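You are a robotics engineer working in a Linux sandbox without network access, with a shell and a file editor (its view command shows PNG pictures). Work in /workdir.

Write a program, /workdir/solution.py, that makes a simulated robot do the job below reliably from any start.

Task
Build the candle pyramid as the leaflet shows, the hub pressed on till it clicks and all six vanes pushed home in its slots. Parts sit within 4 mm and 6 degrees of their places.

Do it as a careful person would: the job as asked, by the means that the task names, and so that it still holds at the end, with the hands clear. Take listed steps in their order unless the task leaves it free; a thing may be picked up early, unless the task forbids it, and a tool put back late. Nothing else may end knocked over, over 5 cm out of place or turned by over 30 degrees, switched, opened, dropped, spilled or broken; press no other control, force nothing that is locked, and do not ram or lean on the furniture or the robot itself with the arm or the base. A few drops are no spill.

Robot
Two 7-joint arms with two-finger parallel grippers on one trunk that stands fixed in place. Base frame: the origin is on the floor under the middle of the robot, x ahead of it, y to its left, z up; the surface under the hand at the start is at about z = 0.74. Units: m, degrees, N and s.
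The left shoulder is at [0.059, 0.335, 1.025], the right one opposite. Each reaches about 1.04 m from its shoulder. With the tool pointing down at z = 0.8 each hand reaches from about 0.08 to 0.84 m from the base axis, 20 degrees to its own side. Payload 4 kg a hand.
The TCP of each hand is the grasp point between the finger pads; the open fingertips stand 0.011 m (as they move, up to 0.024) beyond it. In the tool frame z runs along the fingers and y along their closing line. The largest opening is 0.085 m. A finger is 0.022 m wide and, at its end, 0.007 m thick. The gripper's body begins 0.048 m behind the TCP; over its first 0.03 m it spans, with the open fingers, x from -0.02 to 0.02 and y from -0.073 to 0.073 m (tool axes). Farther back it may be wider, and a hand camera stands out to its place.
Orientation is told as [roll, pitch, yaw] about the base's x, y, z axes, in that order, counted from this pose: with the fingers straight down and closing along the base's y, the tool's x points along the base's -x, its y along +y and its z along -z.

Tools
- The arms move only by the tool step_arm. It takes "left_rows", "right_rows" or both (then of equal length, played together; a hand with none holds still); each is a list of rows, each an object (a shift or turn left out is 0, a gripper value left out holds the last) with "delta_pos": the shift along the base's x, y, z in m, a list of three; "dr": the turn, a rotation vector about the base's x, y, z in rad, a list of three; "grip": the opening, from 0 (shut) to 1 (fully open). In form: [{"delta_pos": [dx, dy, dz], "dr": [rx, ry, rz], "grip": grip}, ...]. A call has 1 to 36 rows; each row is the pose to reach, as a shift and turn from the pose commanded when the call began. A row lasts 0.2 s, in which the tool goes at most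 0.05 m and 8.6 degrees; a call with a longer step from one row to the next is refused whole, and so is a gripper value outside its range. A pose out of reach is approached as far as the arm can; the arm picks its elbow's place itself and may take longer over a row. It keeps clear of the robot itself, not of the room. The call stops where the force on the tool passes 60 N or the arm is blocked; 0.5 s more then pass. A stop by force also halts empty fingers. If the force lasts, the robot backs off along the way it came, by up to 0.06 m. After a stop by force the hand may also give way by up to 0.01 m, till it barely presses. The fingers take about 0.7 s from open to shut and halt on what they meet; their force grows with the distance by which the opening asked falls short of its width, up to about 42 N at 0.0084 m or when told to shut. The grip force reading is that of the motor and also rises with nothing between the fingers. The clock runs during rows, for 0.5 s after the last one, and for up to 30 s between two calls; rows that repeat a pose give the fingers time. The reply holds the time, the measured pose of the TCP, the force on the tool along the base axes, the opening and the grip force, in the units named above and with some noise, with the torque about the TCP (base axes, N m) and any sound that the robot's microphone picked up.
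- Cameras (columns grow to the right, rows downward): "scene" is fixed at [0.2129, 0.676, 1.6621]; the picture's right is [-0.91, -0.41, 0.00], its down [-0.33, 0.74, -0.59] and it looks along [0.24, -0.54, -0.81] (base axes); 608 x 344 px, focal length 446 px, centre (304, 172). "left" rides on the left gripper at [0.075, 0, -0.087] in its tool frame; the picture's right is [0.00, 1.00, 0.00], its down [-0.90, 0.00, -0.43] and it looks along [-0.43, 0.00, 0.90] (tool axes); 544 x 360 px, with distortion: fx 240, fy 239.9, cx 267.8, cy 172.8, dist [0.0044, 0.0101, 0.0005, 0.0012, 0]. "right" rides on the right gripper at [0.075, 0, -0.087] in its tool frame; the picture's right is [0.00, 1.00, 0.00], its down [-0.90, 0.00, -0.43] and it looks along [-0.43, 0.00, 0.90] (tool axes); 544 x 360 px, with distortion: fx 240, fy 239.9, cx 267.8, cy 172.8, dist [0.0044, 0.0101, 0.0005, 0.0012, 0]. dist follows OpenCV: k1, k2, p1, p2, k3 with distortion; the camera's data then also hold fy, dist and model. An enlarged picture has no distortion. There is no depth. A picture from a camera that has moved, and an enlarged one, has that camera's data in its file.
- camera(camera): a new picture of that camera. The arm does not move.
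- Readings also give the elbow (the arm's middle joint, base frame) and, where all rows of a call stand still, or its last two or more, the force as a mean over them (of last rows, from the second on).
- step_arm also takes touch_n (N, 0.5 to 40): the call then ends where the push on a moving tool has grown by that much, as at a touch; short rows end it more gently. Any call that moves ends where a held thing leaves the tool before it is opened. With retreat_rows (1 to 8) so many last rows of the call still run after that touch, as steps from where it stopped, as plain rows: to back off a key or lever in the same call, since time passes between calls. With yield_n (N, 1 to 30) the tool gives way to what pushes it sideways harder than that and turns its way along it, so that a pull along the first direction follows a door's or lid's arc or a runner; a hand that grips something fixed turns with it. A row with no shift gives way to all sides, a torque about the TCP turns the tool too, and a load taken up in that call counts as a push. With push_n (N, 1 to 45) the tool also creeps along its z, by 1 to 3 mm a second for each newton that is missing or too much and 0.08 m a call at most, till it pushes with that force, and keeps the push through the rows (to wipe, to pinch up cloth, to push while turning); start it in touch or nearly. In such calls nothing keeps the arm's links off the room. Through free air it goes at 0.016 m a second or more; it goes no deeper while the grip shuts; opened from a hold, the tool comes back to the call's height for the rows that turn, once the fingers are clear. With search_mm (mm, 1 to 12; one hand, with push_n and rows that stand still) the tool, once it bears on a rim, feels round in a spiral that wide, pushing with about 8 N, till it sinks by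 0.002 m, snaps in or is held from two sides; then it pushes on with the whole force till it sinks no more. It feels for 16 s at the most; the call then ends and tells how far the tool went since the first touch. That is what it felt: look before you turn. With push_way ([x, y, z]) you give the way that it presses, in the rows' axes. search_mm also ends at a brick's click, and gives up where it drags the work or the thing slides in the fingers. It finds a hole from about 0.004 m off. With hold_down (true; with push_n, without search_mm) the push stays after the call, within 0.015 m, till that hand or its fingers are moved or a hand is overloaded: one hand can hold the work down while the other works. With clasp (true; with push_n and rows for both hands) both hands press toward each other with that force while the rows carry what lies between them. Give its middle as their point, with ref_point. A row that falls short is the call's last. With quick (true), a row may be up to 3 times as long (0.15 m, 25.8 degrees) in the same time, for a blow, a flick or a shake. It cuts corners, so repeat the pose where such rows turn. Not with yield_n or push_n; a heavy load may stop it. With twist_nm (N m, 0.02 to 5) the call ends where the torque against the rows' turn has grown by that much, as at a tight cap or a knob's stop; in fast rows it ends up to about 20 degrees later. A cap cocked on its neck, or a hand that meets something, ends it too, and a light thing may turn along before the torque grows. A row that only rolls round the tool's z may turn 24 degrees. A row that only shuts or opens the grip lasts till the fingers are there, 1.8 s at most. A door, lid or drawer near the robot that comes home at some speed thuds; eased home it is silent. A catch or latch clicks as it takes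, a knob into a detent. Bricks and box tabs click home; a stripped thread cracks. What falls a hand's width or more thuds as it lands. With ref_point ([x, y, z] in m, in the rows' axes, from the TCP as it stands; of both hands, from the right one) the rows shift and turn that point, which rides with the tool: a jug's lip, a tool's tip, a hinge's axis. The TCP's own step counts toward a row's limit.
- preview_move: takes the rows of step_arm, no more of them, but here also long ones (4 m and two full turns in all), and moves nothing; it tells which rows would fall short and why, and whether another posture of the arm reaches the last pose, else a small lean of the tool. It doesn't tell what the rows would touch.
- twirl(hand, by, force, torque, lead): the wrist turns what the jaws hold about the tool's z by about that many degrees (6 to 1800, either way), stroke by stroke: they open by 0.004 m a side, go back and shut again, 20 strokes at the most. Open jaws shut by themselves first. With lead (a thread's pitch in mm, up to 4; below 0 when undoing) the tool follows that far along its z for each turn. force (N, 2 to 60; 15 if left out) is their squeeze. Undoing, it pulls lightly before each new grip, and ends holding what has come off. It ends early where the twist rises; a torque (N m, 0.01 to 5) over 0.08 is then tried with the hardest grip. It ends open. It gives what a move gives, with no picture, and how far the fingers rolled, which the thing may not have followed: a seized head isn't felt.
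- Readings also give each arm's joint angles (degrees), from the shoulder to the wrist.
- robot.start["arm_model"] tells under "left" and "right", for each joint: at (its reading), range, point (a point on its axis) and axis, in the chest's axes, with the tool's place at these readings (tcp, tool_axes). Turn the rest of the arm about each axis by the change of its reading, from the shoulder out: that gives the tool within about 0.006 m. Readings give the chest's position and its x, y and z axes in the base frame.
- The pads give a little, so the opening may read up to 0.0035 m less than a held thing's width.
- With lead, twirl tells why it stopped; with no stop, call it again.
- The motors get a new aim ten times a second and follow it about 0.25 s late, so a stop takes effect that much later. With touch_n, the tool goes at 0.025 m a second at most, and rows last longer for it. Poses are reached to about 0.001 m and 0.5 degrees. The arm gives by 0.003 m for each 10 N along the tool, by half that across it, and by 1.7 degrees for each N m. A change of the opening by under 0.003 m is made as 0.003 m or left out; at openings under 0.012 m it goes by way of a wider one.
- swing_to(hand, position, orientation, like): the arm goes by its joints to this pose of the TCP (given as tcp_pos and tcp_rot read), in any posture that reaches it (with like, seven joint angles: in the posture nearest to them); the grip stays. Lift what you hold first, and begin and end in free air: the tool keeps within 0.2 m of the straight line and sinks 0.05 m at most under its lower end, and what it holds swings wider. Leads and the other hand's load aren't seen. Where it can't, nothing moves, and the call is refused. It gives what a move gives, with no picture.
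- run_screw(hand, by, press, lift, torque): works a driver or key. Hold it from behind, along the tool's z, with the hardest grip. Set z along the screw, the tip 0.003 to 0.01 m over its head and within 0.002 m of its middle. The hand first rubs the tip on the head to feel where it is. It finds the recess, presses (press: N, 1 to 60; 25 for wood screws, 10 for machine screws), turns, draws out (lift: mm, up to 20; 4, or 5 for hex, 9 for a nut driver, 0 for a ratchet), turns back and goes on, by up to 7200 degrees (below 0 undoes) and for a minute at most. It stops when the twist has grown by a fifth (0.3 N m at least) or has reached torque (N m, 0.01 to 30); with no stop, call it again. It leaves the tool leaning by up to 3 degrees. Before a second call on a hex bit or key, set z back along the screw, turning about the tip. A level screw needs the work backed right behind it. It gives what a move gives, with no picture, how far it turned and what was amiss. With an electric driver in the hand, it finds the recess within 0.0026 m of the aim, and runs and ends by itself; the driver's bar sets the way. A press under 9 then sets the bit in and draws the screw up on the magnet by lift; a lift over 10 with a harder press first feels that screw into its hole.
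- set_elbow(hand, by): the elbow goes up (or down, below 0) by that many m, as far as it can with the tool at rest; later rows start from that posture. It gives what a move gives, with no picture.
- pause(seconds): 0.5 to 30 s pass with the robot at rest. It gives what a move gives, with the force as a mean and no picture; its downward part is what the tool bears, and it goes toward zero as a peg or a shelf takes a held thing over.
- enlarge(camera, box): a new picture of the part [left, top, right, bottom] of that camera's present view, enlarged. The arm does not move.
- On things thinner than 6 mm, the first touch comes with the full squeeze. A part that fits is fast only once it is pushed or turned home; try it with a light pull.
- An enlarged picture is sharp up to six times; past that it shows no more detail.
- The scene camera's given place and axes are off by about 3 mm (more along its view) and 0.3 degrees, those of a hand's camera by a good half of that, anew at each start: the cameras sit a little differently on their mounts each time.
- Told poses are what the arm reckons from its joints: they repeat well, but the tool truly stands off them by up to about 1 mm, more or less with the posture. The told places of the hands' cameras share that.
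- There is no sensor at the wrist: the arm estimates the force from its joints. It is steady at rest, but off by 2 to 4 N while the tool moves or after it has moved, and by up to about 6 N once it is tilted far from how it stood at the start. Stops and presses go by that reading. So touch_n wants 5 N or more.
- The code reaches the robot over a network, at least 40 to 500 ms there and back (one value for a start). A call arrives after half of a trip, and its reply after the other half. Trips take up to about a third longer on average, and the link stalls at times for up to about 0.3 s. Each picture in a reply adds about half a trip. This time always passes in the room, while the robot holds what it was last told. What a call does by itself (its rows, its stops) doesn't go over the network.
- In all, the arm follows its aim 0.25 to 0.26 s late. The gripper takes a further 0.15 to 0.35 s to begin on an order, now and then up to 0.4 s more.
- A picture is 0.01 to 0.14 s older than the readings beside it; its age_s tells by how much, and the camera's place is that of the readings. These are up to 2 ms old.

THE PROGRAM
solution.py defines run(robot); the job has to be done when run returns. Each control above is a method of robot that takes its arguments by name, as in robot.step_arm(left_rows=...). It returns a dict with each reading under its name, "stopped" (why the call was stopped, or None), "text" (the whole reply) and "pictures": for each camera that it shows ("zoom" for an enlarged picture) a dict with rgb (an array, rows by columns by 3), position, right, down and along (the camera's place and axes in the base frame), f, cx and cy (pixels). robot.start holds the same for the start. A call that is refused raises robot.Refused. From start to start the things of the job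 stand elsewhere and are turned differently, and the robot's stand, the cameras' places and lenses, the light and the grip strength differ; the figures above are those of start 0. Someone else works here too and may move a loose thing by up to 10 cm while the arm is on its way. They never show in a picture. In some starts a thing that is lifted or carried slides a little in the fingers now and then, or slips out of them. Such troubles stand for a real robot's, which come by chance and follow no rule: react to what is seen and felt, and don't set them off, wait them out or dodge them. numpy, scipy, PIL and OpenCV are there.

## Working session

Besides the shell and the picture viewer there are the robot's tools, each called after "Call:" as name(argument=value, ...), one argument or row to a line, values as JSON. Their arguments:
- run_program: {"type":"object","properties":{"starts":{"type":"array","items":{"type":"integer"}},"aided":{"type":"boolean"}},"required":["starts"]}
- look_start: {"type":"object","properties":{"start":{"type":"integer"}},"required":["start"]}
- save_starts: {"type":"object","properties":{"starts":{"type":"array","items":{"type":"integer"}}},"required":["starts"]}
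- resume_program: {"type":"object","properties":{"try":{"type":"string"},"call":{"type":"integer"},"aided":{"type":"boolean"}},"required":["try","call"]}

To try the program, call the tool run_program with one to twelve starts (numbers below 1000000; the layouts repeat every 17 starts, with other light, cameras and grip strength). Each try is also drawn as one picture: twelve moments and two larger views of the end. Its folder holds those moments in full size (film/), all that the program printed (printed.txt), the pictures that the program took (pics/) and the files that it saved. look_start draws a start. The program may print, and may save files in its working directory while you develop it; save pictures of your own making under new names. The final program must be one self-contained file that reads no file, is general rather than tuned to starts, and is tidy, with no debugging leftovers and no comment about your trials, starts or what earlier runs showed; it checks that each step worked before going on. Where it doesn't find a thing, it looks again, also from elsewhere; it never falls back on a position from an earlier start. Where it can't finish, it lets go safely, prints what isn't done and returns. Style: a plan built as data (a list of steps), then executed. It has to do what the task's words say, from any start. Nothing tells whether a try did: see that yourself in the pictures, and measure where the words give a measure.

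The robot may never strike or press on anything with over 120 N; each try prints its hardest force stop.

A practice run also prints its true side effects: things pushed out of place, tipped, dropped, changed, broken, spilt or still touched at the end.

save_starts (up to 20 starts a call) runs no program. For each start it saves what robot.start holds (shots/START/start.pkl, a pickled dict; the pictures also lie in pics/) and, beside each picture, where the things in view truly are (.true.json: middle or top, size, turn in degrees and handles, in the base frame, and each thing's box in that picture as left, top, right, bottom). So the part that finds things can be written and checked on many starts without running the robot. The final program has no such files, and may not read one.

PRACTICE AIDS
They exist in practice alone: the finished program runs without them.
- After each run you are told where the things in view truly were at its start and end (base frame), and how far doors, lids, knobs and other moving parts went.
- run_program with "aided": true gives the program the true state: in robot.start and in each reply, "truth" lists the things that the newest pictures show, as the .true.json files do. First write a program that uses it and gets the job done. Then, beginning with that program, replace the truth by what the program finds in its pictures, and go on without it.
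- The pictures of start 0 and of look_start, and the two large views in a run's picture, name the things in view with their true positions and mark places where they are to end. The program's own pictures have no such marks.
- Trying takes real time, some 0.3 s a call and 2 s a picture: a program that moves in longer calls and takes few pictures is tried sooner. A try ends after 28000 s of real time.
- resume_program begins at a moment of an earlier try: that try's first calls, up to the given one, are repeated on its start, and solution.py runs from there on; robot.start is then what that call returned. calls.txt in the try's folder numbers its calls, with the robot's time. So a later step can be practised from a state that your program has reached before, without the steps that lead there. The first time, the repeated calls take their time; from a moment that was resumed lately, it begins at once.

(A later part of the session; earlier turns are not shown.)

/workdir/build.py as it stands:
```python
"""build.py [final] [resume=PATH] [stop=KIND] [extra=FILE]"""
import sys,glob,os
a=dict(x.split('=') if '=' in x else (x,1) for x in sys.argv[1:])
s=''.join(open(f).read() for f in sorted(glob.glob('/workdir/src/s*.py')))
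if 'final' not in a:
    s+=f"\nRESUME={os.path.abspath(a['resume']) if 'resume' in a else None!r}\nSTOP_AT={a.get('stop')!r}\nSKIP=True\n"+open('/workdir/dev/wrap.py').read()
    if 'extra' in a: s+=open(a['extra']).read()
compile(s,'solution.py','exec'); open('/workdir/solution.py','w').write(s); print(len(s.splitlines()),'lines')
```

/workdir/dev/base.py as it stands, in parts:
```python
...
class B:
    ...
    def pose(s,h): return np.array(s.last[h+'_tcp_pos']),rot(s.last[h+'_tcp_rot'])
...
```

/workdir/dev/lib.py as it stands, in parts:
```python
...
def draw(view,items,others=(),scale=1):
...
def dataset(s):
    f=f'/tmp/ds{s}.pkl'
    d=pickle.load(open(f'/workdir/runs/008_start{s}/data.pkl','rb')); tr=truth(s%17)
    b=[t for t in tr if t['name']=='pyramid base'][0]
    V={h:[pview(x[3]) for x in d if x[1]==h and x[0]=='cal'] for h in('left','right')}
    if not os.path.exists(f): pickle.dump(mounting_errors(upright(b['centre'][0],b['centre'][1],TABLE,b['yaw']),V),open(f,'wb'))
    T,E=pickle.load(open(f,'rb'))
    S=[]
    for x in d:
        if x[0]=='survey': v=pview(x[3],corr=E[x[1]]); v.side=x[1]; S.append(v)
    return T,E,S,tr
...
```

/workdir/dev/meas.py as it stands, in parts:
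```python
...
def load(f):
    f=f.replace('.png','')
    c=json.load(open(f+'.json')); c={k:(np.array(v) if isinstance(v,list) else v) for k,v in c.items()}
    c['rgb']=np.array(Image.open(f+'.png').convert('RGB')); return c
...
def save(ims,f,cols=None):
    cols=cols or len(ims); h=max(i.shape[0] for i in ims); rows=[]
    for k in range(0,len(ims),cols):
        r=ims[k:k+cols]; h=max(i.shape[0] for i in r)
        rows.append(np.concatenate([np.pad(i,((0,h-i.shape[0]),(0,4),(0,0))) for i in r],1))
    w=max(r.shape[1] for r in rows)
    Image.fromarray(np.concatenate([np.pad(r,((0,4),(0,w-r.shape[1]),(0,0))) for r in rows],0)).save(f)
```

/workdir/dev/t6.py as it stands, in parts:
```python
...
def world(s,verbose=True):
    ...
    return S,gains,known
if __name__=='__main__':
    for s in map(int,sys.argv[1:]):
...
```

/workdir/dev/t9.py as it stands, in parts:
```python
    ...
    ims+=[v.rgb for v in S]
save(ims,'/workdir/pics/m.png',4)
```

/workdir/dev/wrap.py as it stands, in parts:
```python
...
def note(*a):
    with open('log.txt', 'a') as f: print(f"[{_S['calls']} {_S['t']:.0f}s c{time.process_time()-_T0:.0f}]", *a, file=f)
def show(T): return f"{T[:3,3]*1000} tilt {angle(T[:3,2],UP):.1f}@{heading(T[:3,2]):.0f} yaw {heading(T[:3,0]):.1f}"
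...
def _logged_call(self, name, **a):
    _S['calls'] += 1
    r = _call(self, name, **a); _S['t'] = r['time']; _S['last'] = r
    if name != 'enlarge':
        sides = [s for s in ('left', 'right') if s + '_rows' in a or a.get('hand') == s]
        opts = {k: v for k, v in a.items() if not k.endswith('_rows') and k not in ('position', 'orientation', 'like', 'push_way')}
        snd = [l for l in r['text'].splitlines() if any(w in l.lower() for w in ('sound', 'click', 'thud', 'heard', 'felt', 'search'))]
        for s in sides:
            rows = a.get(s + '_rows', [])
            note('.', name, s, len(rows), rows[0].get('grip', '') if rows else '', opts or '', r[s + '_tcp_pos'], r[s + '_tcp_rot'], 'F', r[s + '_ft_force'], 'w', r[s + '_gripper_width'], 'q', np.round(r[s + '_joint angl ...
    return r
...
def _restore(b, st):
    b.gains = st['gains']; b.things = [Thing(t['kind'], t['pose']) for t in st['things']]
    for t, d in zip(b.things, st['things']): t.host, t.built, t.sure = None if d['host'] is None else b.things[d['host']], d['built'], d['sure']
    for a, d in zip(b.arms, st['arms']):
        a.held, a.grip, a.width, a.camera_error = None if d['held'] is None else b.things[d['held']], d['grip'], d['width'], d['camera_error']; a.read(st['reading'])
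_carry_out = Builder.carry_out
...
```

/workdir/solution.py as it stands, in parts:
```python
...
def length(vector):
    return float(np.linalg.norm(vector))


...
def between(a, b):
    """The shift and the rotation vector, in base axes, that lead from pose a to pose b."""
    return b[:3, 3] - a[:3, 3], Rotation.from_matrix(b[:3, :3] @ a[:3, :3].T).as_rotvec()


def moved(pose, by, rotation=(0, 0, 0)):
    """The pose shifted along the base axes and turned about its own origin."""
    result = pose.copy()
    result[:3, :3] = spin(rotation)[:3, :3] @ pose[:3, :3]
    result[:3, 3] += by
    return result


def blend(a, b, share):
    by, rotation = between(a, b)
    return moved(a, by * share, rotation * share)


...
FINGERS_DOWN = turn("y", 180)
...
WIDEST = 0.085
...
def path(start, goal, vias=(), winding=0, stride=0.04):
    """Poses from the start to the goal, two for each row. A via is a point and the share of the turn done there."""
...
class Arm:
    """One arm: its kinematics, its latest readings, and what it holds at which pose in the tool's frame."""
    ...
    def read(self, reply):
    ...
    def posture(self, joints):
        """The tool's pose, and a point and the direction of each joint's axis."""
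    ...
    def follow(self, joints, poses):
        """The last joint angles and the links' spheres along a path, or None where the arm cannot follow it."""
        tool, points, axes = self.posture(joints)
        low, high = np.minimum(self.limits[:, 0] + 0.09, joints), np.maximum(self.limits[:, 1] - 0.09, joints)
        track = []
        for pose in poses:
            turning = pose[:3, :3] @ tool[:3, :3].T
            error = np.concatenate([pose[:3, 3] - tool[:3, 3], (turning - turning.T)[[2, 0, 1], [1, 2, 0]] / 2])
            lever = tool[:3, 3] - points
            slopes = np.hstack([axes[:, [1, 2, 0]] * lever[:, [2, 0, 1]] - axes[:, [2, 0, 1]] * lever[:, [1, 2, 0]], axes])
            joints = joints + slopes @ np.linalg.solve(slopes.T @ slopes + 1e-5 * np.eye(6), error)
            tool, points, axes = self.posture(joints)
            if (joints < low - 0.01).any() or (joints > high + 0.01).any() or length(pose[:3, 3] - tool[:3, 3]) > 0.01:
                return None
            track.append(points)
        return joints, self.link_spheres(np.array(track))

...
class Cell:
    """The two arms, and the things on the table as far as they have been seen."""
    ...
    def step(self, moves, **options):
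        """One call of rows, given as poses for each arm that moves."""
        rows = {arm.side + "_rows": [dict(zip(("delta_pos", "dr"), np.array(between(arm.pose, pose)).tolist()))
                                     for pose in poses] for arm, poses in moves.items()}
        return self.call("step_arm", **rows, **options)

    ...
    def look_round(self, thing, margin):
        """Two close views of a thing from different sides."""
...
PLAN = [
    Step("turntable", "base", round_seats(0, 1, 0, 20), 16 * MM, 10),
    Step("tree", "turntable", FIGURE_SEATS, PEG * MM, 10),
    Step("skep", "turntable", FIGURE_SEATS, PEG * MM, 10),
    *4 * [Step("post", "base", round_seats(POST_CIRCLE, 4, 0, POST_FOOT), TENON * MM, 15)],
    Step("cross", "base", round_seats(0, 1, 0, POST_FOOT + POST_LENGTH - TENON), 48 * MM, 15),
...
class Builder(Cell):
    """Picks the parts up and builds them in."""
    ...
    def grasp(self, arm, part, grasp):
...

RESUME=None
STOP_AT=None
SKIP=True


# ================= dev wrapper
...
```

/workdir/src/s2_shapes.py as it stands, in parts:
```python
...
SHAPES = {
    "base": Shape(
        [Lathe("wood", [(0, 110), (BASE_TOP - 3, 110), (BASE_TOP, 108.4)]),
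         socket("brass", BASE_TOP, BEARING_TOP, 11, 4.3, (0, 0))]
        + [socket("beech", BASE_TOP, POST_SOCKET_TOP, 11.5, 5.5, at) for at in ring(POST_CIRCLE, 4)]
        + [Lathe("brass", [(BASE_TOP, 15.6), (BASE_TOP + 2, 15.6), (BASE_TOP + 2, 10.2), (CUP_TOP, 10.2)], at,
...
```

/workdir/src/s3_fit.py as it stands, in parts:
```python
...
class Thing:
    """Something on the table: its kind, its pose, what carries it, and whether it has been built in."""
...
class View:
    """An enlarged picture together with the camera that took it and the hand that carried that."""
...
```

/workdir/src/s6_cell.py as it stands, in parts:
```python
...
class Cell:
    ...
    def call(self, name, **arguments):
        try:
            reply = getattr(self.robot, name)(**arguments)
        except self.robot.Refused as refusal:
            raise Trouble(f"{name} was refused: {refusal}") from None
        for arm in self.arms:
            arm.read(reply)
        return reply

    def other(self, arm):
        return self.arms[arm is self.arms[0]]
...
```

```bash
cd /workdir
cat > dev/fake.py <<'E'
"""offline planner test: python3 fake.py STATE.pkl ... (vision is stubbed)"""
import sys,glob,os,pickle
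src=''.join(open(f).read() for f in sorted(glob.glob('/workdir/src/s*.py')))+"\nRESUME=None\nSTOP_AT=None\nSKIP=True\n"+open('/workdir/dev/wrap.py').read()
open('/tmp/fake_src.py','w').write(src); exec(compile(src,'/tmp/fake_src.py','exec'))
class Fake:
    class Refused(Exception): pass
    def __init__(s,st):
        s.start=st['start']; s.r=dict(st['reading']); s.arms={h:Arm(s.start,h) for h in('left','right')}; s.t=0; s.b=None
        for a in s.arms.values(): a.read(s.r)
    def reply(s,stop=None):
        for h,a in s.arms.items():
            s.r[h+'_tcp_pos']=a.pose[:3,3].round(4).tolist(); s.r[h+'_tcp_rot']=Rotation.from_matrix((a.pose@FINGERS_DOWN)[:3,:3]).as_euler('xyz',degrees=True).round(2).tolist()
            s.r[h+'_joint angles']=np.degrees(a.joints).tolist(); s.r[h+'_gripper_width']=a.opening
        return dict(s.r,stopped=stop,text='',time=s.t)
    def step_arm(s,touch_n=None,**k):
        stop=None
        for h,a in s.arms.items():
            rows=k.get(h+'_rows')
            if not rows: continue
            assert len(rows)<=36
            P=[moved(a.pose,np.array(r.get('delta_pos',[0,0,0.])),r.get('dr',[0,0,0])) for r in rows]
            for p,q in zip([a.pose]+P,P):
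                by,ro=between(p,q); assert length(by)<=0.05 and length(ro)<=np.radians(8.6),(by,ro)
            s.t+=0.2*len(rows)+0.7
            if 'grip' in rows[0]:
                g=rows[0]['grip']; a.opening=g*WIDEST if g else s.b.closing
            m=s.b.arms[h=='right']
            if touch_n and m.held is not None and hasattr(s.b,'fake_stop'): P=s.b.fake_stop(m,P)
            fine=[x for p,q in zip([a.pose]+P,P) for x in (blend(p,q,.5),q)]
            f=a.follow(a.joints,fine)
            if f is None: stop='cannot follow'
            else: a.joints,a.pose=f[0],P[-1]
        return s.reply(stop)
    def pause(s,seconds): s.t+=seconds; return s.reply()
    def swing_to(s,hand,position,orientation,like):
        a=s.arms[hand]; a.joints=np.radians(like); a.pose=a.posture(a.joints)[0]; s.t+=2; return s.reply()
class V: n=0
def fake_look(self,arm,points=None):
    v=V(); v.camera=arm.pose@arm.mount; _S['views']+=1; return v
Cell.look=fake_look
Cell.measure=lambda *a,**k:True
def _ins(self,thing): self.look_round(thing,0.02); thing.sure=True
Cell.inspect=_ins
Builder.true_up=lambda self,host:self.look_round(host,0.005)
_g=Builder.grasp
def _grasp(self,arm,part,grasp,*a,**k):
    self.closing=grasp.width; note('GRASP',arm.side,part.kind,show(part.pose),'tool',show(part.pose@grasp.pose@FINGERS_DOWN)); return _g(self,arm,part,grasp,*a,**k)
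Builder.grasp=_grasp
def trial(st):
    _S.update(start=st['start'],last=st['reading'],calls=0,views=0); f=Fake(st); b=Builder(f); f.b=b; _restore(b,st); t0=time.time()
    for i,step in enumerate(PLAN[sum(t.built for t in b.things):]):
        try: _carry_out(b,step)
        except Trouble as e: return f'FAIL {i} {step.kind}: {e}'
    return f'ok sim {f.t:.0f}s cpu {time.time()-t0:.0f}s calls {_S["calls"]} views {_S["views"]}'
if __name__=='__main__':
    files=[os.path.abspath(f) for f in sys.argv[1:]]
    os.makedirs('/tmp/fake',exist_ok=True); os.chdir('/tmp/fake')
    if os.path.exists('log.txt'): os.remove('log.txt')
    for f in files: print(f[-30:],trial(pickle.load(open(f,'rb'))),flush=True)
E
cd dev; cat > t12.py <<'E'
from t6 import *
for s in (17,20,23):
    S,gains,known=world(s,False)
    st=pickle.load(open(f'/workdir/shots/{s%17}/start.pkl','rb'))
    pickle.dump(dict(start=st,gains=gains,call=0,things=[dict(kind=t.kind,pose=t.pose,host=None,built=False,sure=t.kind not in('hub','turntable','tree','skep')) for t in known],arms=[dict(held=None,grip=np.eye(4),width=0,camera_error=np.eye(4))]*2,reading={k:v for k,v in st.items() if k!='pictures'}),open(f'/tmp/w{s}.pkl','wb'))
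E
python3 t12.py; python3 fake.py /tmp/w17.pkl /tmp/w20.pkl /tmp/w23.pkl; grep -E "GRASP|TROUBLE" /tmp/fake/log.txt | cut -c1-170
```

```text
/tmp/w17.pkl ok sim 417s cpu 165s calls 196 views 68
/tmp/w20.pkl FAIL 1 tree: no grasp of the tree is free
/tmp/w23.pkl ok sim 437s cpu 45s calls 200 views 68
[4 15s c22] GRASP left turntable [535.6  461.29 742.75] tilt 0.2@148 yaw 171.5 tool [535.   461.66 917.75] tilt 0.2@148 yaw -173.5
[26 69s c24] GRASP right tree [ 740.49 -715.3   762.11] tilt 78.4@95 yaw 95.9 tool [ 734.12 -660.14  778.43] tilt 49.7@105 yaw 76.6
[43 110s c75] GRASP left skep [507.91 293.44 755.44] tilt 3.1@-84 yaw 0.0 tool [513.05 296.52 789.76] tilt 28.1@40 yaw -133.7
[57 141s c139] GRASP left post [449.5  219.77 756.04] tilt 0.0@39 yaw -88.9 tool [449.58 219.83 905.04] tilt 0.0@39 yaw 121.1
[70 165s c140] GRASP left post [445.44 411.86 756.23] tilt 0.1@129 yaw -88.9 tool [445.34 411.98 905.23] tilt 0.1@129 yaw 151.1
[83 190s c141] GRASP left post [448.46 284.07 756.06] tilt 0.1@-122 yaw -88.9 tool [448.31 283.82 905.06] tilt 0.1@-122 yaw 136.1
[95 210s c143] GRASP left post [446.77 348.   756.09] tilt 0.1@140 yaw -88.9 tool [446.62 348.13 905.09] tilt 0.1@140 yaw 136.1
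[111 243s c144] GRASP right cross [ 545.38 -286.1   764.61] tilt 0.2@69 yaw -91.4 tool [ 545.4  -286.04  783.11] tilt 0.2@69 yaw -46.4
[127 274s c148] GRASP left candle [364.51 217.89 755.1 ] tilt 0.4@-177 yaw -88.9 tool [366.13 217.37 812.9 ] tilt 11.6@-14 yaw 166.1
[139 297s c154] GRASP left candle [360.39 410.13 755.09] tilt 0.3@-123 yaw -88.9 tool [362.29 409.9  812.87] tilt 11.8@-0 yaw -178.9
[152 324s c160] GRASP left candle [363.1  282.23 755.19] tilt 0.6@-123 yaw -88.9 tool [364.78 281.22 812.98] tilt 11.8@-17 yaw 166.2
[166 353s c164] GRASP left candle [361.83 346.03 754.91] tilt 0.3@-152 yaw -88.9 tool [363.63 345.93 812.7 ] tilt 11.7@0 yaw -178.9
[184 395s c165] GRASP right hub [ 571.26 -155.94  752.62] tilt 0.5@-31 yaw -33.2 tool [ 571.63 -156.16  802.11] tilt 0.5@-31 yaw -108.2
[5 17s c166] GRASP left turntable [472.97 504.53 742.12] tilt 0.4@65 yaw -160.2 tool [473.44 505.52 917.11] tilt 0.4@65 yaw -145.2
[22 55s c167] TROUBLE no grasp of the tree is free
[5 18s c169] GRASP left turntable [620.02 347.28 741.75] tilt 0.8@54 yaw -71.6 tool [619.86 346.11 916.17] tilt 19.2@-116 yaw -116.7
[24 65s c177] GRASP left tree [313.97  22.2  762.18] tilt 79.5@166 yaw 167.9 tool [263.41  32.6  780.23] tilt 23.8@-161 yaw 158.3
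[48 128s c190] GRASP right skep [304.07 123.14 757.87] tilt 96.0@177 yaw -96.1 tool [272.2  123.89 769.3 ] tilt 36.2@-177 yaw 174.3
[64 165s c196] GRASP left post [443.79 125.11 756.23] tilt 0.2@36 yaw -85.5 tool [444.23 125.42 905.22] tilt 0.2@36 yaw 139.5
[76 186s c197] GRASP left post [439.28 188.4  756.18] tilt 0.3@87 yaw -85.5 tool [439.32 189.18 905.18] tilt 0.3@87 yaw 124.5
[88 207s c198] GRASP left post [434.24 252.26 756.12] tilt 0.2@97 yaw -85.5 tool [434.16 252.87 905.12] tilt 0.2@97 yaw 139.5
[100 228s c200] GRASP left post [428.66 316.36 756.07] tilt 0.2@59 yaw -85.5 tool [428.91 316.78 905.07] tilt 0.2@59 yaw 124.5
[115 260s c200] GRASP right cross [ 600.4  -451.91  765.05] tilt 0.2@9 yaw -91.9 tool [ 600.48 -451.9   788.55] tilt 0.2@9 yaw 133.1
[130 288s c203] GRASP right candle [359.35 117.82 755.26] tilt 0.3@-144 yaw -85.5 tool [360.27 115.92 813.04] tilt 12.0@-57 yaw 124.6
[144 318s c206] GRASP left candle [354.25 181.55 754.97] tilt 0.4@152 yaw -85.5 tool [355.73 180.87 812.76] tilt 11.6@-25 yaw 154.5
[156 342s c208] GRASP left candle [348.78 245.62 755.22] tilt 0.1@-62 yaw -85.5 tool [352.81 244.81 812.35] tilt 24.0@-11 yaw 169.5
[168 366s c211] GRASP left candle [343.89 309.31 755.15] tilt 0.3@115 yaw -85.5 tool [345.84 309.75 812.94] tilt 11.9@6 yaw -175.6
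[188 415s c212] GRASP right hub [ 331.58 -171.76  738.76] tilt 1.2@-29 yaw 10.9 tool [ 332.45 -172.25  788.25] tilt 1.2@-29 yaw -139.1
```

Call:
run_program(
  starts=[0,23],
)

```text
start 0: the program ran to its end; ended at 14 s after 7 calls; force stops 0; side effects: none; picture: runs/009_start0/film.png
truly, at the start (base frame, m): pyramid base middle [0.395, 0.041, 0.758], turned -4.0 degrees; pyramid turntable middle [0.536, 0.46, 0.844], turned 172.0 degrees; skep figure middle [0.509, 0.291, 0.777], turned -65.0 degrees; apple tree figure middle [0.647, 0.342, 0.773], turned -171.0 degrees; turned post middle [0.446, 0.411, 0.844], turned -89.0 degrees; beeswax candle middle [0.361, 0.409, 0.79], turned -89.0 degrees; turned post middle [0.448, 0.347, 0.844], turned -89.0 degrees; beeswax candle middle [0.363, 0.345, 0.79], turned -89.0 degrees; turned post middle [0.449, 0.283, 0.844], turned -89.0 degrees; beeswax candle middle [0.364, 0.281, 0.79], turned -89.0 degrees; turned post middle [0.45, 0.219, 0.844], turned -89.0 degrees; beeswax candle middle [0.365, 0.217, 0.79], turned -89.0 degrees; pyramid cross middle [0.545, -0.286, 0.77], turned -91.0 degrees; pyramid vane middle [0.449, -0.182, 0.771], turned -91.0 degrees; pyramid vane middle [0.446, -0.307, 0.771], turned -91.0 degrees; pyramid vane middle [0.402, -0.181, 0.771], turned -91.0 degrees
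truly, at the end (base frame, m): pyramid base middle [0.395, 0.041, 0.758], turned -4.0 degrees; pyramid turntable middle [0.536, 0.46, 0.844], turned 172.0 degrees; skep figure middle [0.509, 0.291, 0.777], turned -65.0 degrees; apple tree figure middle [0.647, 0.342, 0.773], turned -171.0 degrees; turned post middle [0.446, 0.411, 0.844], turned -89.0 degrees; beeswax candle middle [0.361, 0.409, 0.79], turned -89.0 degrees; turned post middle [0.448, 0.347, 0.844], turned -89.0 degrees; beeswax candle middle [0.363, 0.345, 0.79], turned -89.0 degrees; turned post middle [0.449, 0.283, 0.844], turned -89.0 degrees; beeswax candle middle [0.364, 0.281, 0.79], turned -89.0 degrees; turned post middle [0.45, 0.219, 0.844], turned -89.0 degrees; beeswax candle middle [0.365, 0.217, 0.79], turned -89.0 degrees; pyramid cross middle [0.545, -0.286, 0.77], turned -91.0 degrees; pyramid vane middle [0.449, -0.182, 0.771], turned -91.0 degrees; pyramid vane middle [0.446, -0.307, 0.771], turned -91.0 degrees; pyramid vane middle [0.402, -0.181, 0.771], turned -91.0 degrees
n _logged_call
    r = _call(self, name, **a); _S['t'] = r['time']; _S['last'] = r
  File "solution.py", line 1053, in call
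    arm.read(reply)
    ~~~~~~~~^^^^^^^
  File "solution.py", line 902, in read
    rotation = Rotation.from_euler("xyz", reply[self.side + "_tcp_rot"], degrees=True).as_rotvec()
                                          ~~~~~^^^^^^^^^^^^^^^^^^^^^^^^
KeyError: 'left_tcp_rot'

start 23: the program ran to its end; ended at 23 s after 7 calls; force stops 0; side effects: none; picture: runs/009_start23/film.png
truly, at the start (base frame, m): pyramid base middle [0.529, -0.121, 0.758], turned -99.0 degrees; pyramid turntable middle [0.619, 0.348, 0.844], turned 111.0 degrees; skep figure middle [0.282, 0.125, 0.753], turned 63.0 degrees; apple tree figure middle [0.299, 0.035, 0.773], turned -37.0 degrees; turned post middle [0.428, 0.317, 0.844], turned -85.0 degrees; beeswax candle middle [0.343, 0.31, 0.79], turned -85.0 degrees; turned post middle [0.433, 0.253, 0.844], turned -85.0 degrees; beeswax candle middle [0.349, 0.246, 0.79], turned -85.0 degrees; turned post middle [0.438, 0.189, 0.844], turned -85.0 degrees; beeswax candle middle [0.354, 0.182, 0.79], turned -85.0 degrees; turned post middle [0.444, 0.126, 0.844], turned -85.0 degrees; beeswax candle middle [0.359, 0.119, 0.79], turned -85.0 degrees; pyramid cross middle [0.6, -0.451, 0.77], turned -92.0 degrees; pyramid vane middle [0.506, -0.347, 0.771], turned -92.0 degrees; pyramid vane middle [0.502, -0.471, 0.771], turned -92.0 degrees; pyramid vane middle [0.459, -0.345, 0.771], turned -92.0 degrees
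truly, at the end (base frame, m): pyramid base middle [0.529, -0.121, 0.758], turned -99.0 degrees; pyramid turntable middle [0.619, 0.348, 0.844], turned 111.0 degrees; skep figure middle [0.282, 0.125, 0.753], turned 63.0 degrees; apple tree figure middle [0.299, 0.035, 0.773], turned -37.0 degrees; turned post middle [0.428, 0.317, 0.844], turned -85.0 degrees; beeswax candle middle [0.343, 0.31, 0.79], turned -85.0 degrees; turned post middle [0.433, 0.253, 0.844], turned -85.0 degrees; beeswax candle middle [0.349, 0.246, 0.79], turned -85.0 degrees; turned post middle [0.438, 0.189, 0.844], turned -85.0 degrees; beeswax candle middle [0.354, 0.182, 0.79], turned -85.0 degrees; turned post middle [0.444, 0.126, 0.844], turned -85.0 degrees; beeswax candle middle [0.359, 0.119, 0.79], turned -85.0 degrees; pyramid cross middle [0.6, -0.451, 0.77], turned -92.0 degrees; pyramid vane middle [0.506, -0.347, 0.771], turned -92.0 degrees; pyramid vane middle [0.502, -0.471, 0.771], turned -92.0 degrees; pyramid vane middle [0.459, -0.345, 0.771], turned -92.0 degrees
n _logged_call
    r = _call(self, name, **a); _S['t'] = r['time']; _S['last'] = r
  File "solution.py", line 1053, in call
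    arm.read(reply)
    ~~~~~~~~^^^^^^^
  File "solution.py", line 902, in read
    rotation = Rotation.from_euler("xyz", reply[self.side + "_tcp_rot"], degrees=True).as_rotvec()
                                          ~~~~~^^^^^^^^^^^^^^^^^^^^^^^^
KeyError: 'left_tcp_rot'
```

```bash
cd /workdir && cut -c1-220 runs/009_start23/log.txt | head -8; python3 - <<'E'
p='/workdir/src/s6_cell.py'; s=open(p).read()
s=s.replace('''        for arm in self.arms:
            arm.read(reply)
        return reply
''','''        for arm in self.arms:
            if arm.side + "_tcp_pos" in reply:
                arm.read(reply)
        return reply
''')
open(p,'w').write(s)
p='/workdir/dev/wrap.py'; s=open(p).read()
s=s.replace("_S['t'] = r['time']; _S['last'] = r","_S['t'] = r.get('time', _S['t']); _S['last'] = {**_S['last'], **r}")
open(p,'w').write(s)
E
python3 build.py
```

```text
[1 1s c0] . step_arm left 2   [0.5388, 0.0695, 1.0798] [-0.1, 0.0, 0.1] F [-0.4, -1.1, -0.8] w 0.0852 q [ 15  36 -29  54  17  94 141] 
[2 5s c0] . swing_to left 0  {'hand': 'left'} [0.4532, 0.4718, 1.1758] [0.0, 0.2, 120.1] F [-0.1, -1.6, 0.5] w 0.0852 q [-21  15  -1  65   0 100  80] 
[3 6s c0] . step_arm right 3   [0.556, -0.3985, 1.0804] [0.0, -0.1, 0.0] F [-2.4, -1.2, 1.9] w 0.0852 q [  20   31   51   67  -24   92 -154] 
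[4 19s c0] . swing_to right 0  {'hand': 'right'} [0.4539, -0.4719, 1.1768] [0.0, 0.3, -120.2] F [0.0, 2.4, 1.3] w 0.0852 q [-20  15   0  65   0 100  80] 
[5 20s c0] . step_arm left 1 1.0  [0.4535, 0.4716, 1.1756] [0.0, 0.2, 120.0] F [0.7, -0.2, -0.3] w 0.0852 q [-21  15  -1  65   0 100  80] 
[6 22s c0] . step_arm left 8   [0.4802, 0.2309, 1.1107] [-0.1, 24.5, 89.7] F [-1.0, -1.1, 0.4] w 0.0852 q [-14  16 -14  82 -21  84  94] 
[7 22s c0] Traceback (most recent call last):
  File "solution.py", line 1579, in run
1583 lines
```

Call:
run_program(
  starts=[0,23],
)

```text
start 0: the program ran to its end; ended at 186 s after 81 calls; force stops 0; side effects: advent tree is still touched; picture: runs/010_start0/film.png
truly, at the start (base frame, m): pyramid base middle [0.395, 0.041, 0.758], turned -4.0 degrees; pyramid turntable middle [0.536, 0.46, 0.844], turned 172.0 degrees; skep figure middle [0.509, 0.291, 0.777], turned -65.0 degrees; apple tree figure middle [0.647, 0.342, 0.773], turned -171.0 degrees; turned post middle [0.446, 0.411, 0.844], turned -89.0 degrees; beeswax candle middle [0.361, 0.409, 0.79], turned -89.0 degrees; turned post middle [0.448, 0.347, 0.844], turned -89.0 degrees; beeswax candle middle [0.363, 0.345, 0.79], turned -89.0 degrees; turned post middle [0.449, 0.283, 0.844], turned -89.0 degrees; beeswax candle middle [0.364, 0.281, 0.79], turned -89.0 degrees; turned post middle [0.45, 0.219, 0.844], turned -89.0 degrees; beeswax candle middle [0.365, 0.217, 0.79], turned -89.0 degrees; pyramid cross middle [0.545, -0.286, 0.77], turned -91.0 degrees; pyramid vane middle [0.449, -0.182, 0.771], turned -91.0 degrees; pyramid vane middle [0.446, -0.307, 0.771], turned -91.0 degrees; pyramid vane middle [0.402, -0.181, 0.771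], turned -91.0 degrees
truly, at the end (base frame, m): pyramid base middle [0.395, 0.041, 0.758], turned -4.0 degrees; pyramid turntable middle [0.403, 0.04, 0.862], turned 176.0 degrees; skep figure middle [0.509, 0.291, 0.777], turned -65.0 degrees; apple tree figure middle [0.427, 0.039, 0.814], turned -41.0 degrees; turned post middle [0.446, 0.411, 0.844], turned -89.0 degrees; beeswax candle middle [0.361, 0.409, 0.79], turned -89.0 degrees; turned post middle [0.448, 0.347, 0.844], turned -89.0 degrees; beeswax candle middle [0.363, 0.345, 0.79], turned -89.0 degrees; turned post middle [0.449, 0.283, 0.844], turned -89.0 degrees; beeswax candle middle [0.364, 0.281, 0.79], turned -89.0 degrees; turned post middle [0.45, 0.219, 0.844], turned -89.0 degrees; beeswax candle middle [0.365, 0.217, 0.79], turned -89.0 degrees; pyramid cross middle [0.545, -0.286, 0.77], turned -91.0 degrees; pyramid vane middle [0.449, -0.182, 0.771], turned -91.0 degrees; pyramid vane middle [0.446, -0.307, 0.771], turned -91.0 degrees; pyramid vane middle [0.402, -0.181, 0.771], turned -91.0 degrees
 step)
  File "solution.py", line 1489, in carry_out
    self.build_in(self.fetch(step), step)
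    ~~~~~~~~~~~~~^^^^^^^^^^^^^^^^^^^^^^^^
  File "solution.py", line 1477, in build_in
    self.sight(arm, host, seat)
    ~~~~~~~~~~^^^^^^^^^^^^^^^^^
  File "solution.py", line 1437, in sight
    raise Trouble(f"the {host.kind} is not where it was")
<run_path>.Trouble: the turntable is not where it was

start 23: the program ran to its end; ended at 87 s after 38 calls; force stops 0; side effects: none; picture: runs/010_start23/film.png
truly, at the start (base frame, m): pyramid base middle [0.529, -0.121, 0.758], turned -99.0 degrees; pyramid turntable middle [0.619, 0.348, 0.844], turned 111.0 degrees; skep figure middle [0.282, 0.125, 0.753], turned 63.0 degrees; apple tree figure middle [0.299, 0.035, 0.773], turned -37.0 degrees; turned post middle [0.428, 0.317, 0.844], turned -85.0 degrees; beeswax candle middle [0.343, 0.31, 0.79], turned -85.0 degrees; turned post middle [0.433, 0.253, 0.844], turned -85.0 degrees; beeswax candle middle [0.349, 0.246, 0.79], turned -85.0 degrees; turned post middle [0.438, 0.189, 0.844], turned -85.0 degrees; beeswax candle middle [0.354, 0.182, 0.79], turned -85.0 degrees; turned post middle [0.444, 0.126, 0.844], turned -85.0 degrees; beeswax candle middle [0.359, 0.119, 0.79], turned -85.0 degrees; pyramid cross middle [0.6, -0.451, 0.77], turned -92.0 degrees; pyramid vane middle [0.506, -0.347, 0.771], turned -92.0 degrees; pyramid vane middle [0.502, -0.471, 0.771], turned -92.0 degrees; pyramid vane middle [0.459, -0.345, 0.771], turned -92.0 degrees
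truly, at the end (base frame, m): pyramid base middle [0.529, -0.121, 0.758], turned -99.0 degrees; pyramid turntable middle [0.619, 0.348, 0.844], turned 111.0 degrees; skep figure middle [0.282, 0.125, 0.753], turned 63.0 degrees; apple tree figure middle [0.299, 0.035, 0.773], turned -37.0 degrees; turned post middle [0.428, 0.317, 0.844], turned -85.0 degrees; beeswax candle middle [0.343, 0.31, 0.79], turned -85.0 degrees; turned post middle [0.433, 0.253, 0.844], turned -85.0 degrees; beeswax candle middle [0.349, 0.246, 0.79], turned -85.0 degrees; turned post middle [0.438, 0.189, 0.844], turned -85.0 degrees; beeswax candle middle [0.354, 0.182, 0.79], turned -85.0 degrees; turned post middle [0.444, 0.126, 0.844], turned -85.0 degrees; beeswax candle middle [0.359, 0.119, 0.79], turned -85.0 degrees; pyramid cross middle [0.6, -0.451, 0.77], turned -92.0 degrees; pyramid vane middle [0.506, -0.347, 0.771], turned -92.0 degrees; pyramid vane middle [0.502, -0.471, 0.771], turned -92.0 degrees; pyramid vane middle [0.459, -0.345, 0.771], turned -92.0 degrees
  return _carry_out(self, step)
  File "solution.py", line 1489, in carry_out
    self.build_in(self.fetch(step), step)
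                  ~~~~~~~~~~^^^^^^
  File "solution.py", line 1394, in fetch
    self.inspect(part)
    ~~~~~~~~~~~~^^^^^^
  File "solution.py", line 1217, in inspect
    raise Trouble(f"the {thing.kind} is not where it was")
<run_path>.Trouble: the turntable is not where it was
```

```bash
cd /workdir && cat > dev/ov.py <<'E'
"""ov.py RUN [calls or kinds...]: overlays of logged fits -> pics/m.png"""
from lib import *
from PIL import Image
def views_of(run,f):
    out=[]
    for d in f['views']:
        rgb=np.array(Image.open(f"{run}/pics/{d['n']:03d}_zoom.png").convert('RGB'))
        T=d['told']; v=View(dict(rgb=rgb,position=T[:3,3],right=T[:3,0],down=T[:3,1],along=T[:3,2],f=d['f'],cx=d['centre'][0]+.5,cy=d['centre'][1]+.5),d['side'],np.eye(4),d['tool'],d['opening']); v.camera=d['camera']; v.n=d['n']; out.append(v)
    return out
def fits(run): return pickle.load(open(run+'/fits.pkl','rb'))
def others_of(f): return [Thing(k,p) for k,p in f['others']]
if __name__=='__main__':
    run='/workdir/runs/'+sys.argv[1]; ims=[]; cols=3
    for f in fits(run):
        if (str(f['call']) in sys.argv[2:] or f['kind'] in sys.argv[2:]) and len(f['views'])<=4:
            for v in views_of(run,f):
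                im=draw(v,[(SHAPES[f['kind']],f['pose'])],others_of(f)); cv2.putText(im,f"{v.n} {f['kind']} {f['q']:.2f}",(4,16),0,0.55,(255,255,255),2); ims.append(im)
    save(ims[:16],'/workdir/pics/m.png',3 if len(ims)<10 else 4)
E
sed -n '/STEP/,$p' runs/010_start0/log.txt | cut -c1-230 | head -70;  grep -v '\] \. ' runs/010_start23/log.txt | cut -c1-200| grep -v '^  '| grep -v -E 'fit (leaflet|post tray|vane tray|base)'; grep mounting runs/010_start0/log.txt; cd dev; python3 ov.py 010_start0 turntable tree
```

```text
[38 81s c6] ===== STEP turntable
[39 84s c6] . step_arm left 6   [0.541, 0.4749, 1.0288] [0.1, -5.1, 120.0] F [1.3, -0.9, 0.6] w 0.0853 q [-20  29 -10  72  10  81  69] 
[41 87s c6] . step_arm left 11   [0.4152, 0.5372, 0.9495] [0.0, 44.9, 150.2] F [0.7, 1.1, 1.3] w 0.0853 q [-75  24 -17 119 -52  52 128] 
[42 87s c6] search turntable 16 3.46 [537.28 462.34 741.07] tilt 4.8@-157 yaw -80.0
[42 87s c7] identify turntable q 0.38 n 1009 views [40, 42] moved [ 7.43  0.82 -0.54] [   2.49    6.14 -108.41] -> [534.97 461.06 740.18] tilt 1.2@-38 yaw 171.5
[43 113s c30] . step_arm left 1 0.27058823529411763  [0.4154, 0.5371, 0.9497] [-0.1, 44.8, 150.1] F [0.9, 1.2, 1.5] w 0.0232 q [-75  24 -17 118 -52  52 128] 
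[44 116s c30] . step_arm left 10   [0.5393, 0.458, 0.9849] [-0.6, -1.0, 171.3] F [-1.4, 0.2, 1.0] w 0.0232 q [-4 29 18 80 -8 72 30] 
[45 116s c30] fit turntable q 0.47 n 573 views [45] moved [ 0.1   1.43 -0.16] [-0.51  0.26  0.1 ] -> [534.6  461.57 740.02] tilt 1.2@-10 yaw 171.6
[46 117s c30] . step_arm left 3   [0.5385, 0.4613, 0.9573] [0.0, -1.1, 171.6] F [-1.2, 0.2, 1.1] w 0.0232 q [-5 30 17 83 -9 69 31] 
[47 120s c30] . step_arm left 4  {'touch_n': 10} [0.5384, 0.4615, 0.9151] [0.0, -1.1, 171.6] F [-1.1, 0.4, 1.3] w 0.0232 q [ -5  33  16  87 -10  62  32] 
[48 121s c30] . step_arm left 1 0.0  [0.5389, 0.4605, 0.9153] [0.0, -1.1, 171.6] F [-0.8, 0.2, 1.2] w 0.0059 q [ -5  33  16  87 -10  62  32] 
[49 123s c30] . step_arm left 6   [0.5386, 0.4609, 0.9496] [0.0, -1.1, 171.6] F [-0.7, -1.9, -0.6] w 0.0059 q [-5 31 17 84 -9 68 31] 
[50 128s c31] . step_arm left 21   [0.3944, 0.0416, 1.1148] [0.4, 0.1, 176.2] F [-0.6, 0.4, 0.9] w 0.0059 q [ 43  17   4  73  -2  89 -35] 
[51 130s c31] . step_arm left 5   [0.3959, 0.0419, 0.9697] [-0.2, -0.3, 176.1] F [0.7, -1.3, 0.5] w 0.0059 q [ 43  22   3  93  -1  65 -35] 
[52 130s c31] fit turntable q 0.55 n 474 views [52] moved [-1.4   0.35 -0.9 ] [ 0.06  0.1  -0.07] -> [393.45  43.04 793.8 ] tilt 0.5@-36 yaw 176.0
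[52 130s c31] fit base q 0.70 n 506 views [52] moved [0.14 0.48 0.02] [ 0.   -0.01  0.01] -> [395.52  41.88 738.88] tilt 0.1@103 yaw -93.8
[53 131s c31] . step_arm left 2   [0.3966, 0.0411, 0.9545] [0.1, 0.4, 176.6] F [-0.2, -0.8, 0.3] w 0.0059 q [ 43  23   4  95  -1  62 -36] 
[54 134s c31] . step_arm left 11  {'touch_n': 8} [0.3977, 0.0416, 0.933] [-0.1, 0.2, 176.1] F [-0.7, 0.0, 2.1] w 0.0059 q [ 43  25   3  97  -1  58 -35] stopped in row 11 (left hand): the force on the tool changed by as much as was
[54 134s c31] touch turntable [ 0.95 -0.22 -1.8 ]
[55 136s c31] . step_arm left 8  {'push_n': 10} [0.3979, 0.0414, 0.933] [0.0, 0.2, 176.1] F [-1.7, 1.0, 9.6] w 0.0059 q [ 43  25   3  97  -1  58 -35] 
[55 136s c31] pushed turntable [ 1.15 -0.42 -1.8 ]
[56 136s c31] fit turntable q 0.62 n 464 views [56] moved [-1.59  0.17  1.14] [ 0.19  0.66 -0.16] -> [394.15  42.34 758.23] tilt 0.6@-23 yaw 175.9
[56 136s c31] fit base q 0.71 n 569 views [56] moved [-0.24 -0.03  0.06] [ 0.   -0.   -0.03] -> [395.28  41.85 738.94] tilt 0.1@106 yaw -93.8
[56 136s c31] held at [ 1.16 -0.4  -0.71] tilt 0.7@156 yaw -0.3
[57 138s c31] . step_arm left 1 0.1764705882352941  [0.3978, 0.0415, 0.933] [-0.1, 0.2, 176.1] F [-0.6, 0.1, 1.8] w 0.0149 q [ 43  25   3  97  -1  58 -35] 
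[58 140s c31] . step_arm left 6   [0.3978, 0.0418, 0.9988] [0.0, 0.3, 176.1] F [-2.8, 1.9, 1.1] w 0.0149 q [ 43  21   3  90  -1  69 -36] 
[59 140s c31] fit turntable q 0.50 n 569 views [59] moved [ 0.69  0.33 -0.47] [-0.39  0.5   0.06] -> [393.85  42.37 757.77] tilt 1.1@2 yaw 175.9
[59 140s c31] left at [ 1.46 -0.41 -1.17] tilt 1.1@-177 yaw -0.3
[59 140s c31] ===== STEP tree
[60 141s c31] . step_arm left 3   [0.377, 0.0418, 1.0481] [-0.2, -5.1, 179.8] F [-0.5, 1.6, -0.1] w 0.0149 q [ 42  20   3  82  -4  82 -38] 
[62 144s c31] . step_arm left 8   [0.2415, 0.0435, 0.9678] [0.3, 45.1, -179.9] F [0.4, -1.2, 1.1] w 0.0149 q [ 106   13   10  129   53   58 -134] 
[63 144s c32] fit_turned turntable q 0.42 n 965 views [61, 63] moved [ 0.14 -0.34  0.28] [ 0.16 -0.23 -0.13] -> [394.41  42.34 758.05] tilt 0.8@-8 yaw 175.8
[64 151s c32] . step_arm left 21   [0.6173, 0.3429, 0.9007] [-0.1, -5.2, 179.9] F [0.0, 0.0, 0.4] w 0.0149 q [ 18  48  40  69 -28  78  21] 
[66 155s c32] . step_arm left 15   [0.5971, 0.4407, 0.8322] [0.3, 45.2, 120.3] F [-1.8, 2.2, 1.8] w 0.0149 q [-33  50   3  90 -57  62 134] 
[67 155s c32] search tree 15 0.62 [645.44 331.27 742.72] tilt 13.5@87 yaw -37.4
[67 155s c33] identify tree q 0.55 n 170 views [65, 67] moved [-0.7   3.86 -3.51] [12.62  3.77 37.97] -> [645.25 342.42 738.31] tilt 0.5@116 yaw -0.0
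[68 161s c36] . step_arm left 1 0.5882352941176471  [0.5971, 0.441, 0.8325] [0.2, 45.2, 120.3] F [-1.6, 2.4, 1.8] w 0.0499 q [-33  50   3  90 -57  62 134] 
[69 165s c36] . step_arm left 16   [0.6342, 0.3046, 0.8575] [-0.4, -29.8, 75.3] F [-1.5, 1.8, 1.7] w 0.0499 q [40 52 43 80 -4 54 96] 
[70 165s c37] fit tree q 0.67 n 232 views [70] moved [1.37 0.74 0.71] [0.98 0.02 0.  ] -> [646.61 343.72 739.02] tilt 0.5@-114 yaw -0.0
[71 167s c37] . step_arm left 3   [0.6393, 0.3176, 0.8322] [-0.1, -30.2, 75.2] F [-0.7, 0.0, 1.4] w 0.0499 q [39 55 42 81 -4 51 96] 
[72 169s c37] . step_arm left 4  {'touch_n': 10} [0.6452, 0.3387, 0.7965] [-0.1, -30.9, 74.7] F [-1.3, 0.3, 1.4] w 0.0499 q [36 58 41 82 -4 46 96] 
[73 171s c37] . step_arm left 1 0.0  [0.6452, 0.3386, 0.7966] [-0.1, -30.9, 74.7] F [-1.3, 0.3, 1.9] w 0.0316 q [36 58 41 82 -4 46 96] 
[74 173s c37] . step_arm left 6   [0.6452, 0.3387, 0.832] [-0.1, -30.9, 74.8] F [-0.5, -1.6, 0.2] w 0.0316 q [37 55 43 81 -4 49 97] 
[75 178s c37] . step_arm left 21   [0.4572, 0.0787, 0.8618] [3.9, -24.1, -171.2] F [-0.3, 0.9, -0.3] w 0.0316 q [ 48  53  50  80 -46  90  -1] 
[76 180s c37] . step_arm left 4   [0.4302, 0.0424, 0.8658] [-0.4, -30.8, -154.3] F [1.4, 0.7, -1.2] w 0.0316 q [ 49  54  51  81 -53  95 -16] 
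[77 180s c37] fit tree q 0.57 n 134 views [77] moved [-0.94  0.94  0.41] [0.42 0.32 0.26] -> [423.69  41.39 808.63] tilt 1.3@-18 yaw 130.8
[77 180s c37] fit turntable q 0.42 n 424 views [77] moved [-0.24  0.67  0.44] [-0.32  0.26 -0.31] -> [393.71  42.43 758.5 ] tilt 1.1@10 yaw 175.5
[78 181s c37] . step_arm left 3   [0.4307, 0.0418, 0.8503] [0.2, -30.8, -154.7] F [0.5, 1.7, -0.3] w 0.0316 q [ 49  56  50  82 -53  94 -15] 
[79 183s c37] . step_arm left 9  {'touch_n': 8} [0.4309, 0.0416, 0.838] [0.3, -30.8, -154.7] F [1.0, 2.0, 0.7] w 0.0316 q [ 49  56  49  82 -54  92 -14] stopped in row 8 (left hand): the force on the tool changed by as much as was 
[79 183s c37] touch tree [ 0.47 -0.11  0.9 ]
[80 186s c37] . step_arm left 8  {'push_n': 10} [0.4314, 0.0416, 0.8375] [0.5, -30.8, -154.9] F [1.8, 2.2, 9.4] w 0.0316 q [ 48  56  49  82 -54  92 -14] 
[80 186s c37] pushed tree [ 0.97 -0.11  0.4 ]
[81 186s c37] fit tree q 0.59 n 167 views [81] moved [0.1  0.3  0.06] [ 0.25 -0.53  0.04] -> [425.62  40.35 780.36] tilt 0.3@10 yaw 130.7
[81 186s c37] fit turntable q 0.24 n 330 views [81] moved [ 2.53  0.37 -0.19] [-0.25  1.    0.05] -> [394.42  42.35 758.36] tilt 2.1@12 yaw 175.5
[81 186s c37] TROUBLE the turntable is not where it was
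[81 186s c37] Traceback (most recent call last):
  File "solution.py", line 1580, in run
    try: _run(robot)
         ~~~~^^^^^^^
  File "solution.py", line 1496, in run
    builder.carry_out(step)
    ~~~~~~~~~~~~~~~~~^^^^^^
  File "solution.py", line 1567, in _logged_step
    return _carry_out(self, step)
  File "solution.py", line 1489, in carry_out
    self.build_in(self.fetch(step), step)
    ~~~~~~~~~~~~~^^^^^^^^^^^^^^^^^^^^^^^^
  File "solution.py", line 1477, in build_in
    self.sight(arm, host, seat)
    ~~~~~~~~~~^^^^^^^^^^^^^^^^^
[20 46s c0] search leaflet 15 6.48 [703.21 -41.55 740.  ] tilt 0.0@0 yaw 3.3
[20 46s c1] search post tray 16 2.27 [439.27 218.34 755.  ] tilt 0.0@0 yaw -87.2
[20 46s c2] search vane tray 14 2.20 [ 599.9  -456.03  755.  ] tilt 0.0@0 yaw -92.1
[20 46s c3] search base 16 6.30 [ 532.32 -124.61  740.  ] tilt 0.0@0 yaw -11.7
[20 46s c4] search hub 12 1.10 [ 336.13 -170.22  751.53] tilt 15.4@-157 yaw -67.0
[20 46s c4] search turntable 16 5.33 [619.81 345.94 748.56] tilt 2.8@-43 yaw 138.2
[20 46s c5] search tree 9 0.92 [298.79  38.51 752.24] tilt 9.7@-73 yaw 179.6
[20 46s c5] search skep 8 4.96 [302.73 123.28 756.49] tilt 97.1@-177 yaw 95.3
[34 81s c6] mounting_errors [ 529.43 -121.62  740.12] tilt 0.0@81 yaw 80.6 {'left': array([ 0.8 , -0.01,  0.16, -0.  ,  0.06,  0.01]), 'right': array([-0.37, -0.58, -0.14,  0.13,  0.01,  0.01])}
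[34 81s c6] ===== STEP turntable
[38 87s c6] search turntable 16 3.66 [619.86 346.58 740.1 ] tilt 4.3@50 yaw -48.2
[38 87s c7] identify turntable q 0.33 n 863 views [36, 38] moved [ -1.79 -10.17   2.12] [  8.36  -0.26 145.9 ] -> [619.84 348.13 742.13] tilt 3.7@-60 yaw 97.6
[38 87s c7] TROUBLE the turntable is not where it was
[38 87s c7] Traceback (most recent call last):
<run_path>.Trouble: the turntable is not where it was

[38 87s c7] END
[38 81s c6] mounting_errors [395.38  41.4  738.87] tilt 0.1@97 yaw -93.8 {'left': array([ 0.76,  0.1 , -0.55,  0.1 ,  0.11,  0.02]), 'right': array([0.79, 0.21, 1.21, 0.09, 0.09, 0.04])}Traceback (most recent call last):
  File "/workdir/dev/ov.py", line 16, in <module>
    for v in views_of(run,f):
             ~~~~~~~~^^^^^^^
  File "/workdir/dev/ov.py", line 7, in views_of
    rgb=np.array(Image.open(f"{run}/pics/{d['n']:03d}_zoom.png").convert('RGB'))
                 ~~~~~~~~~~^^^^^^^^^^^^^^^^^^^^^^^^^^^^^^^^^^^^^
    fp = builtins.open(filename, "rb")
FileNotFoundError: [Errno 2] No such file or directory: '/workdir/runs/010_start0/pics/042_zoom.png'
```

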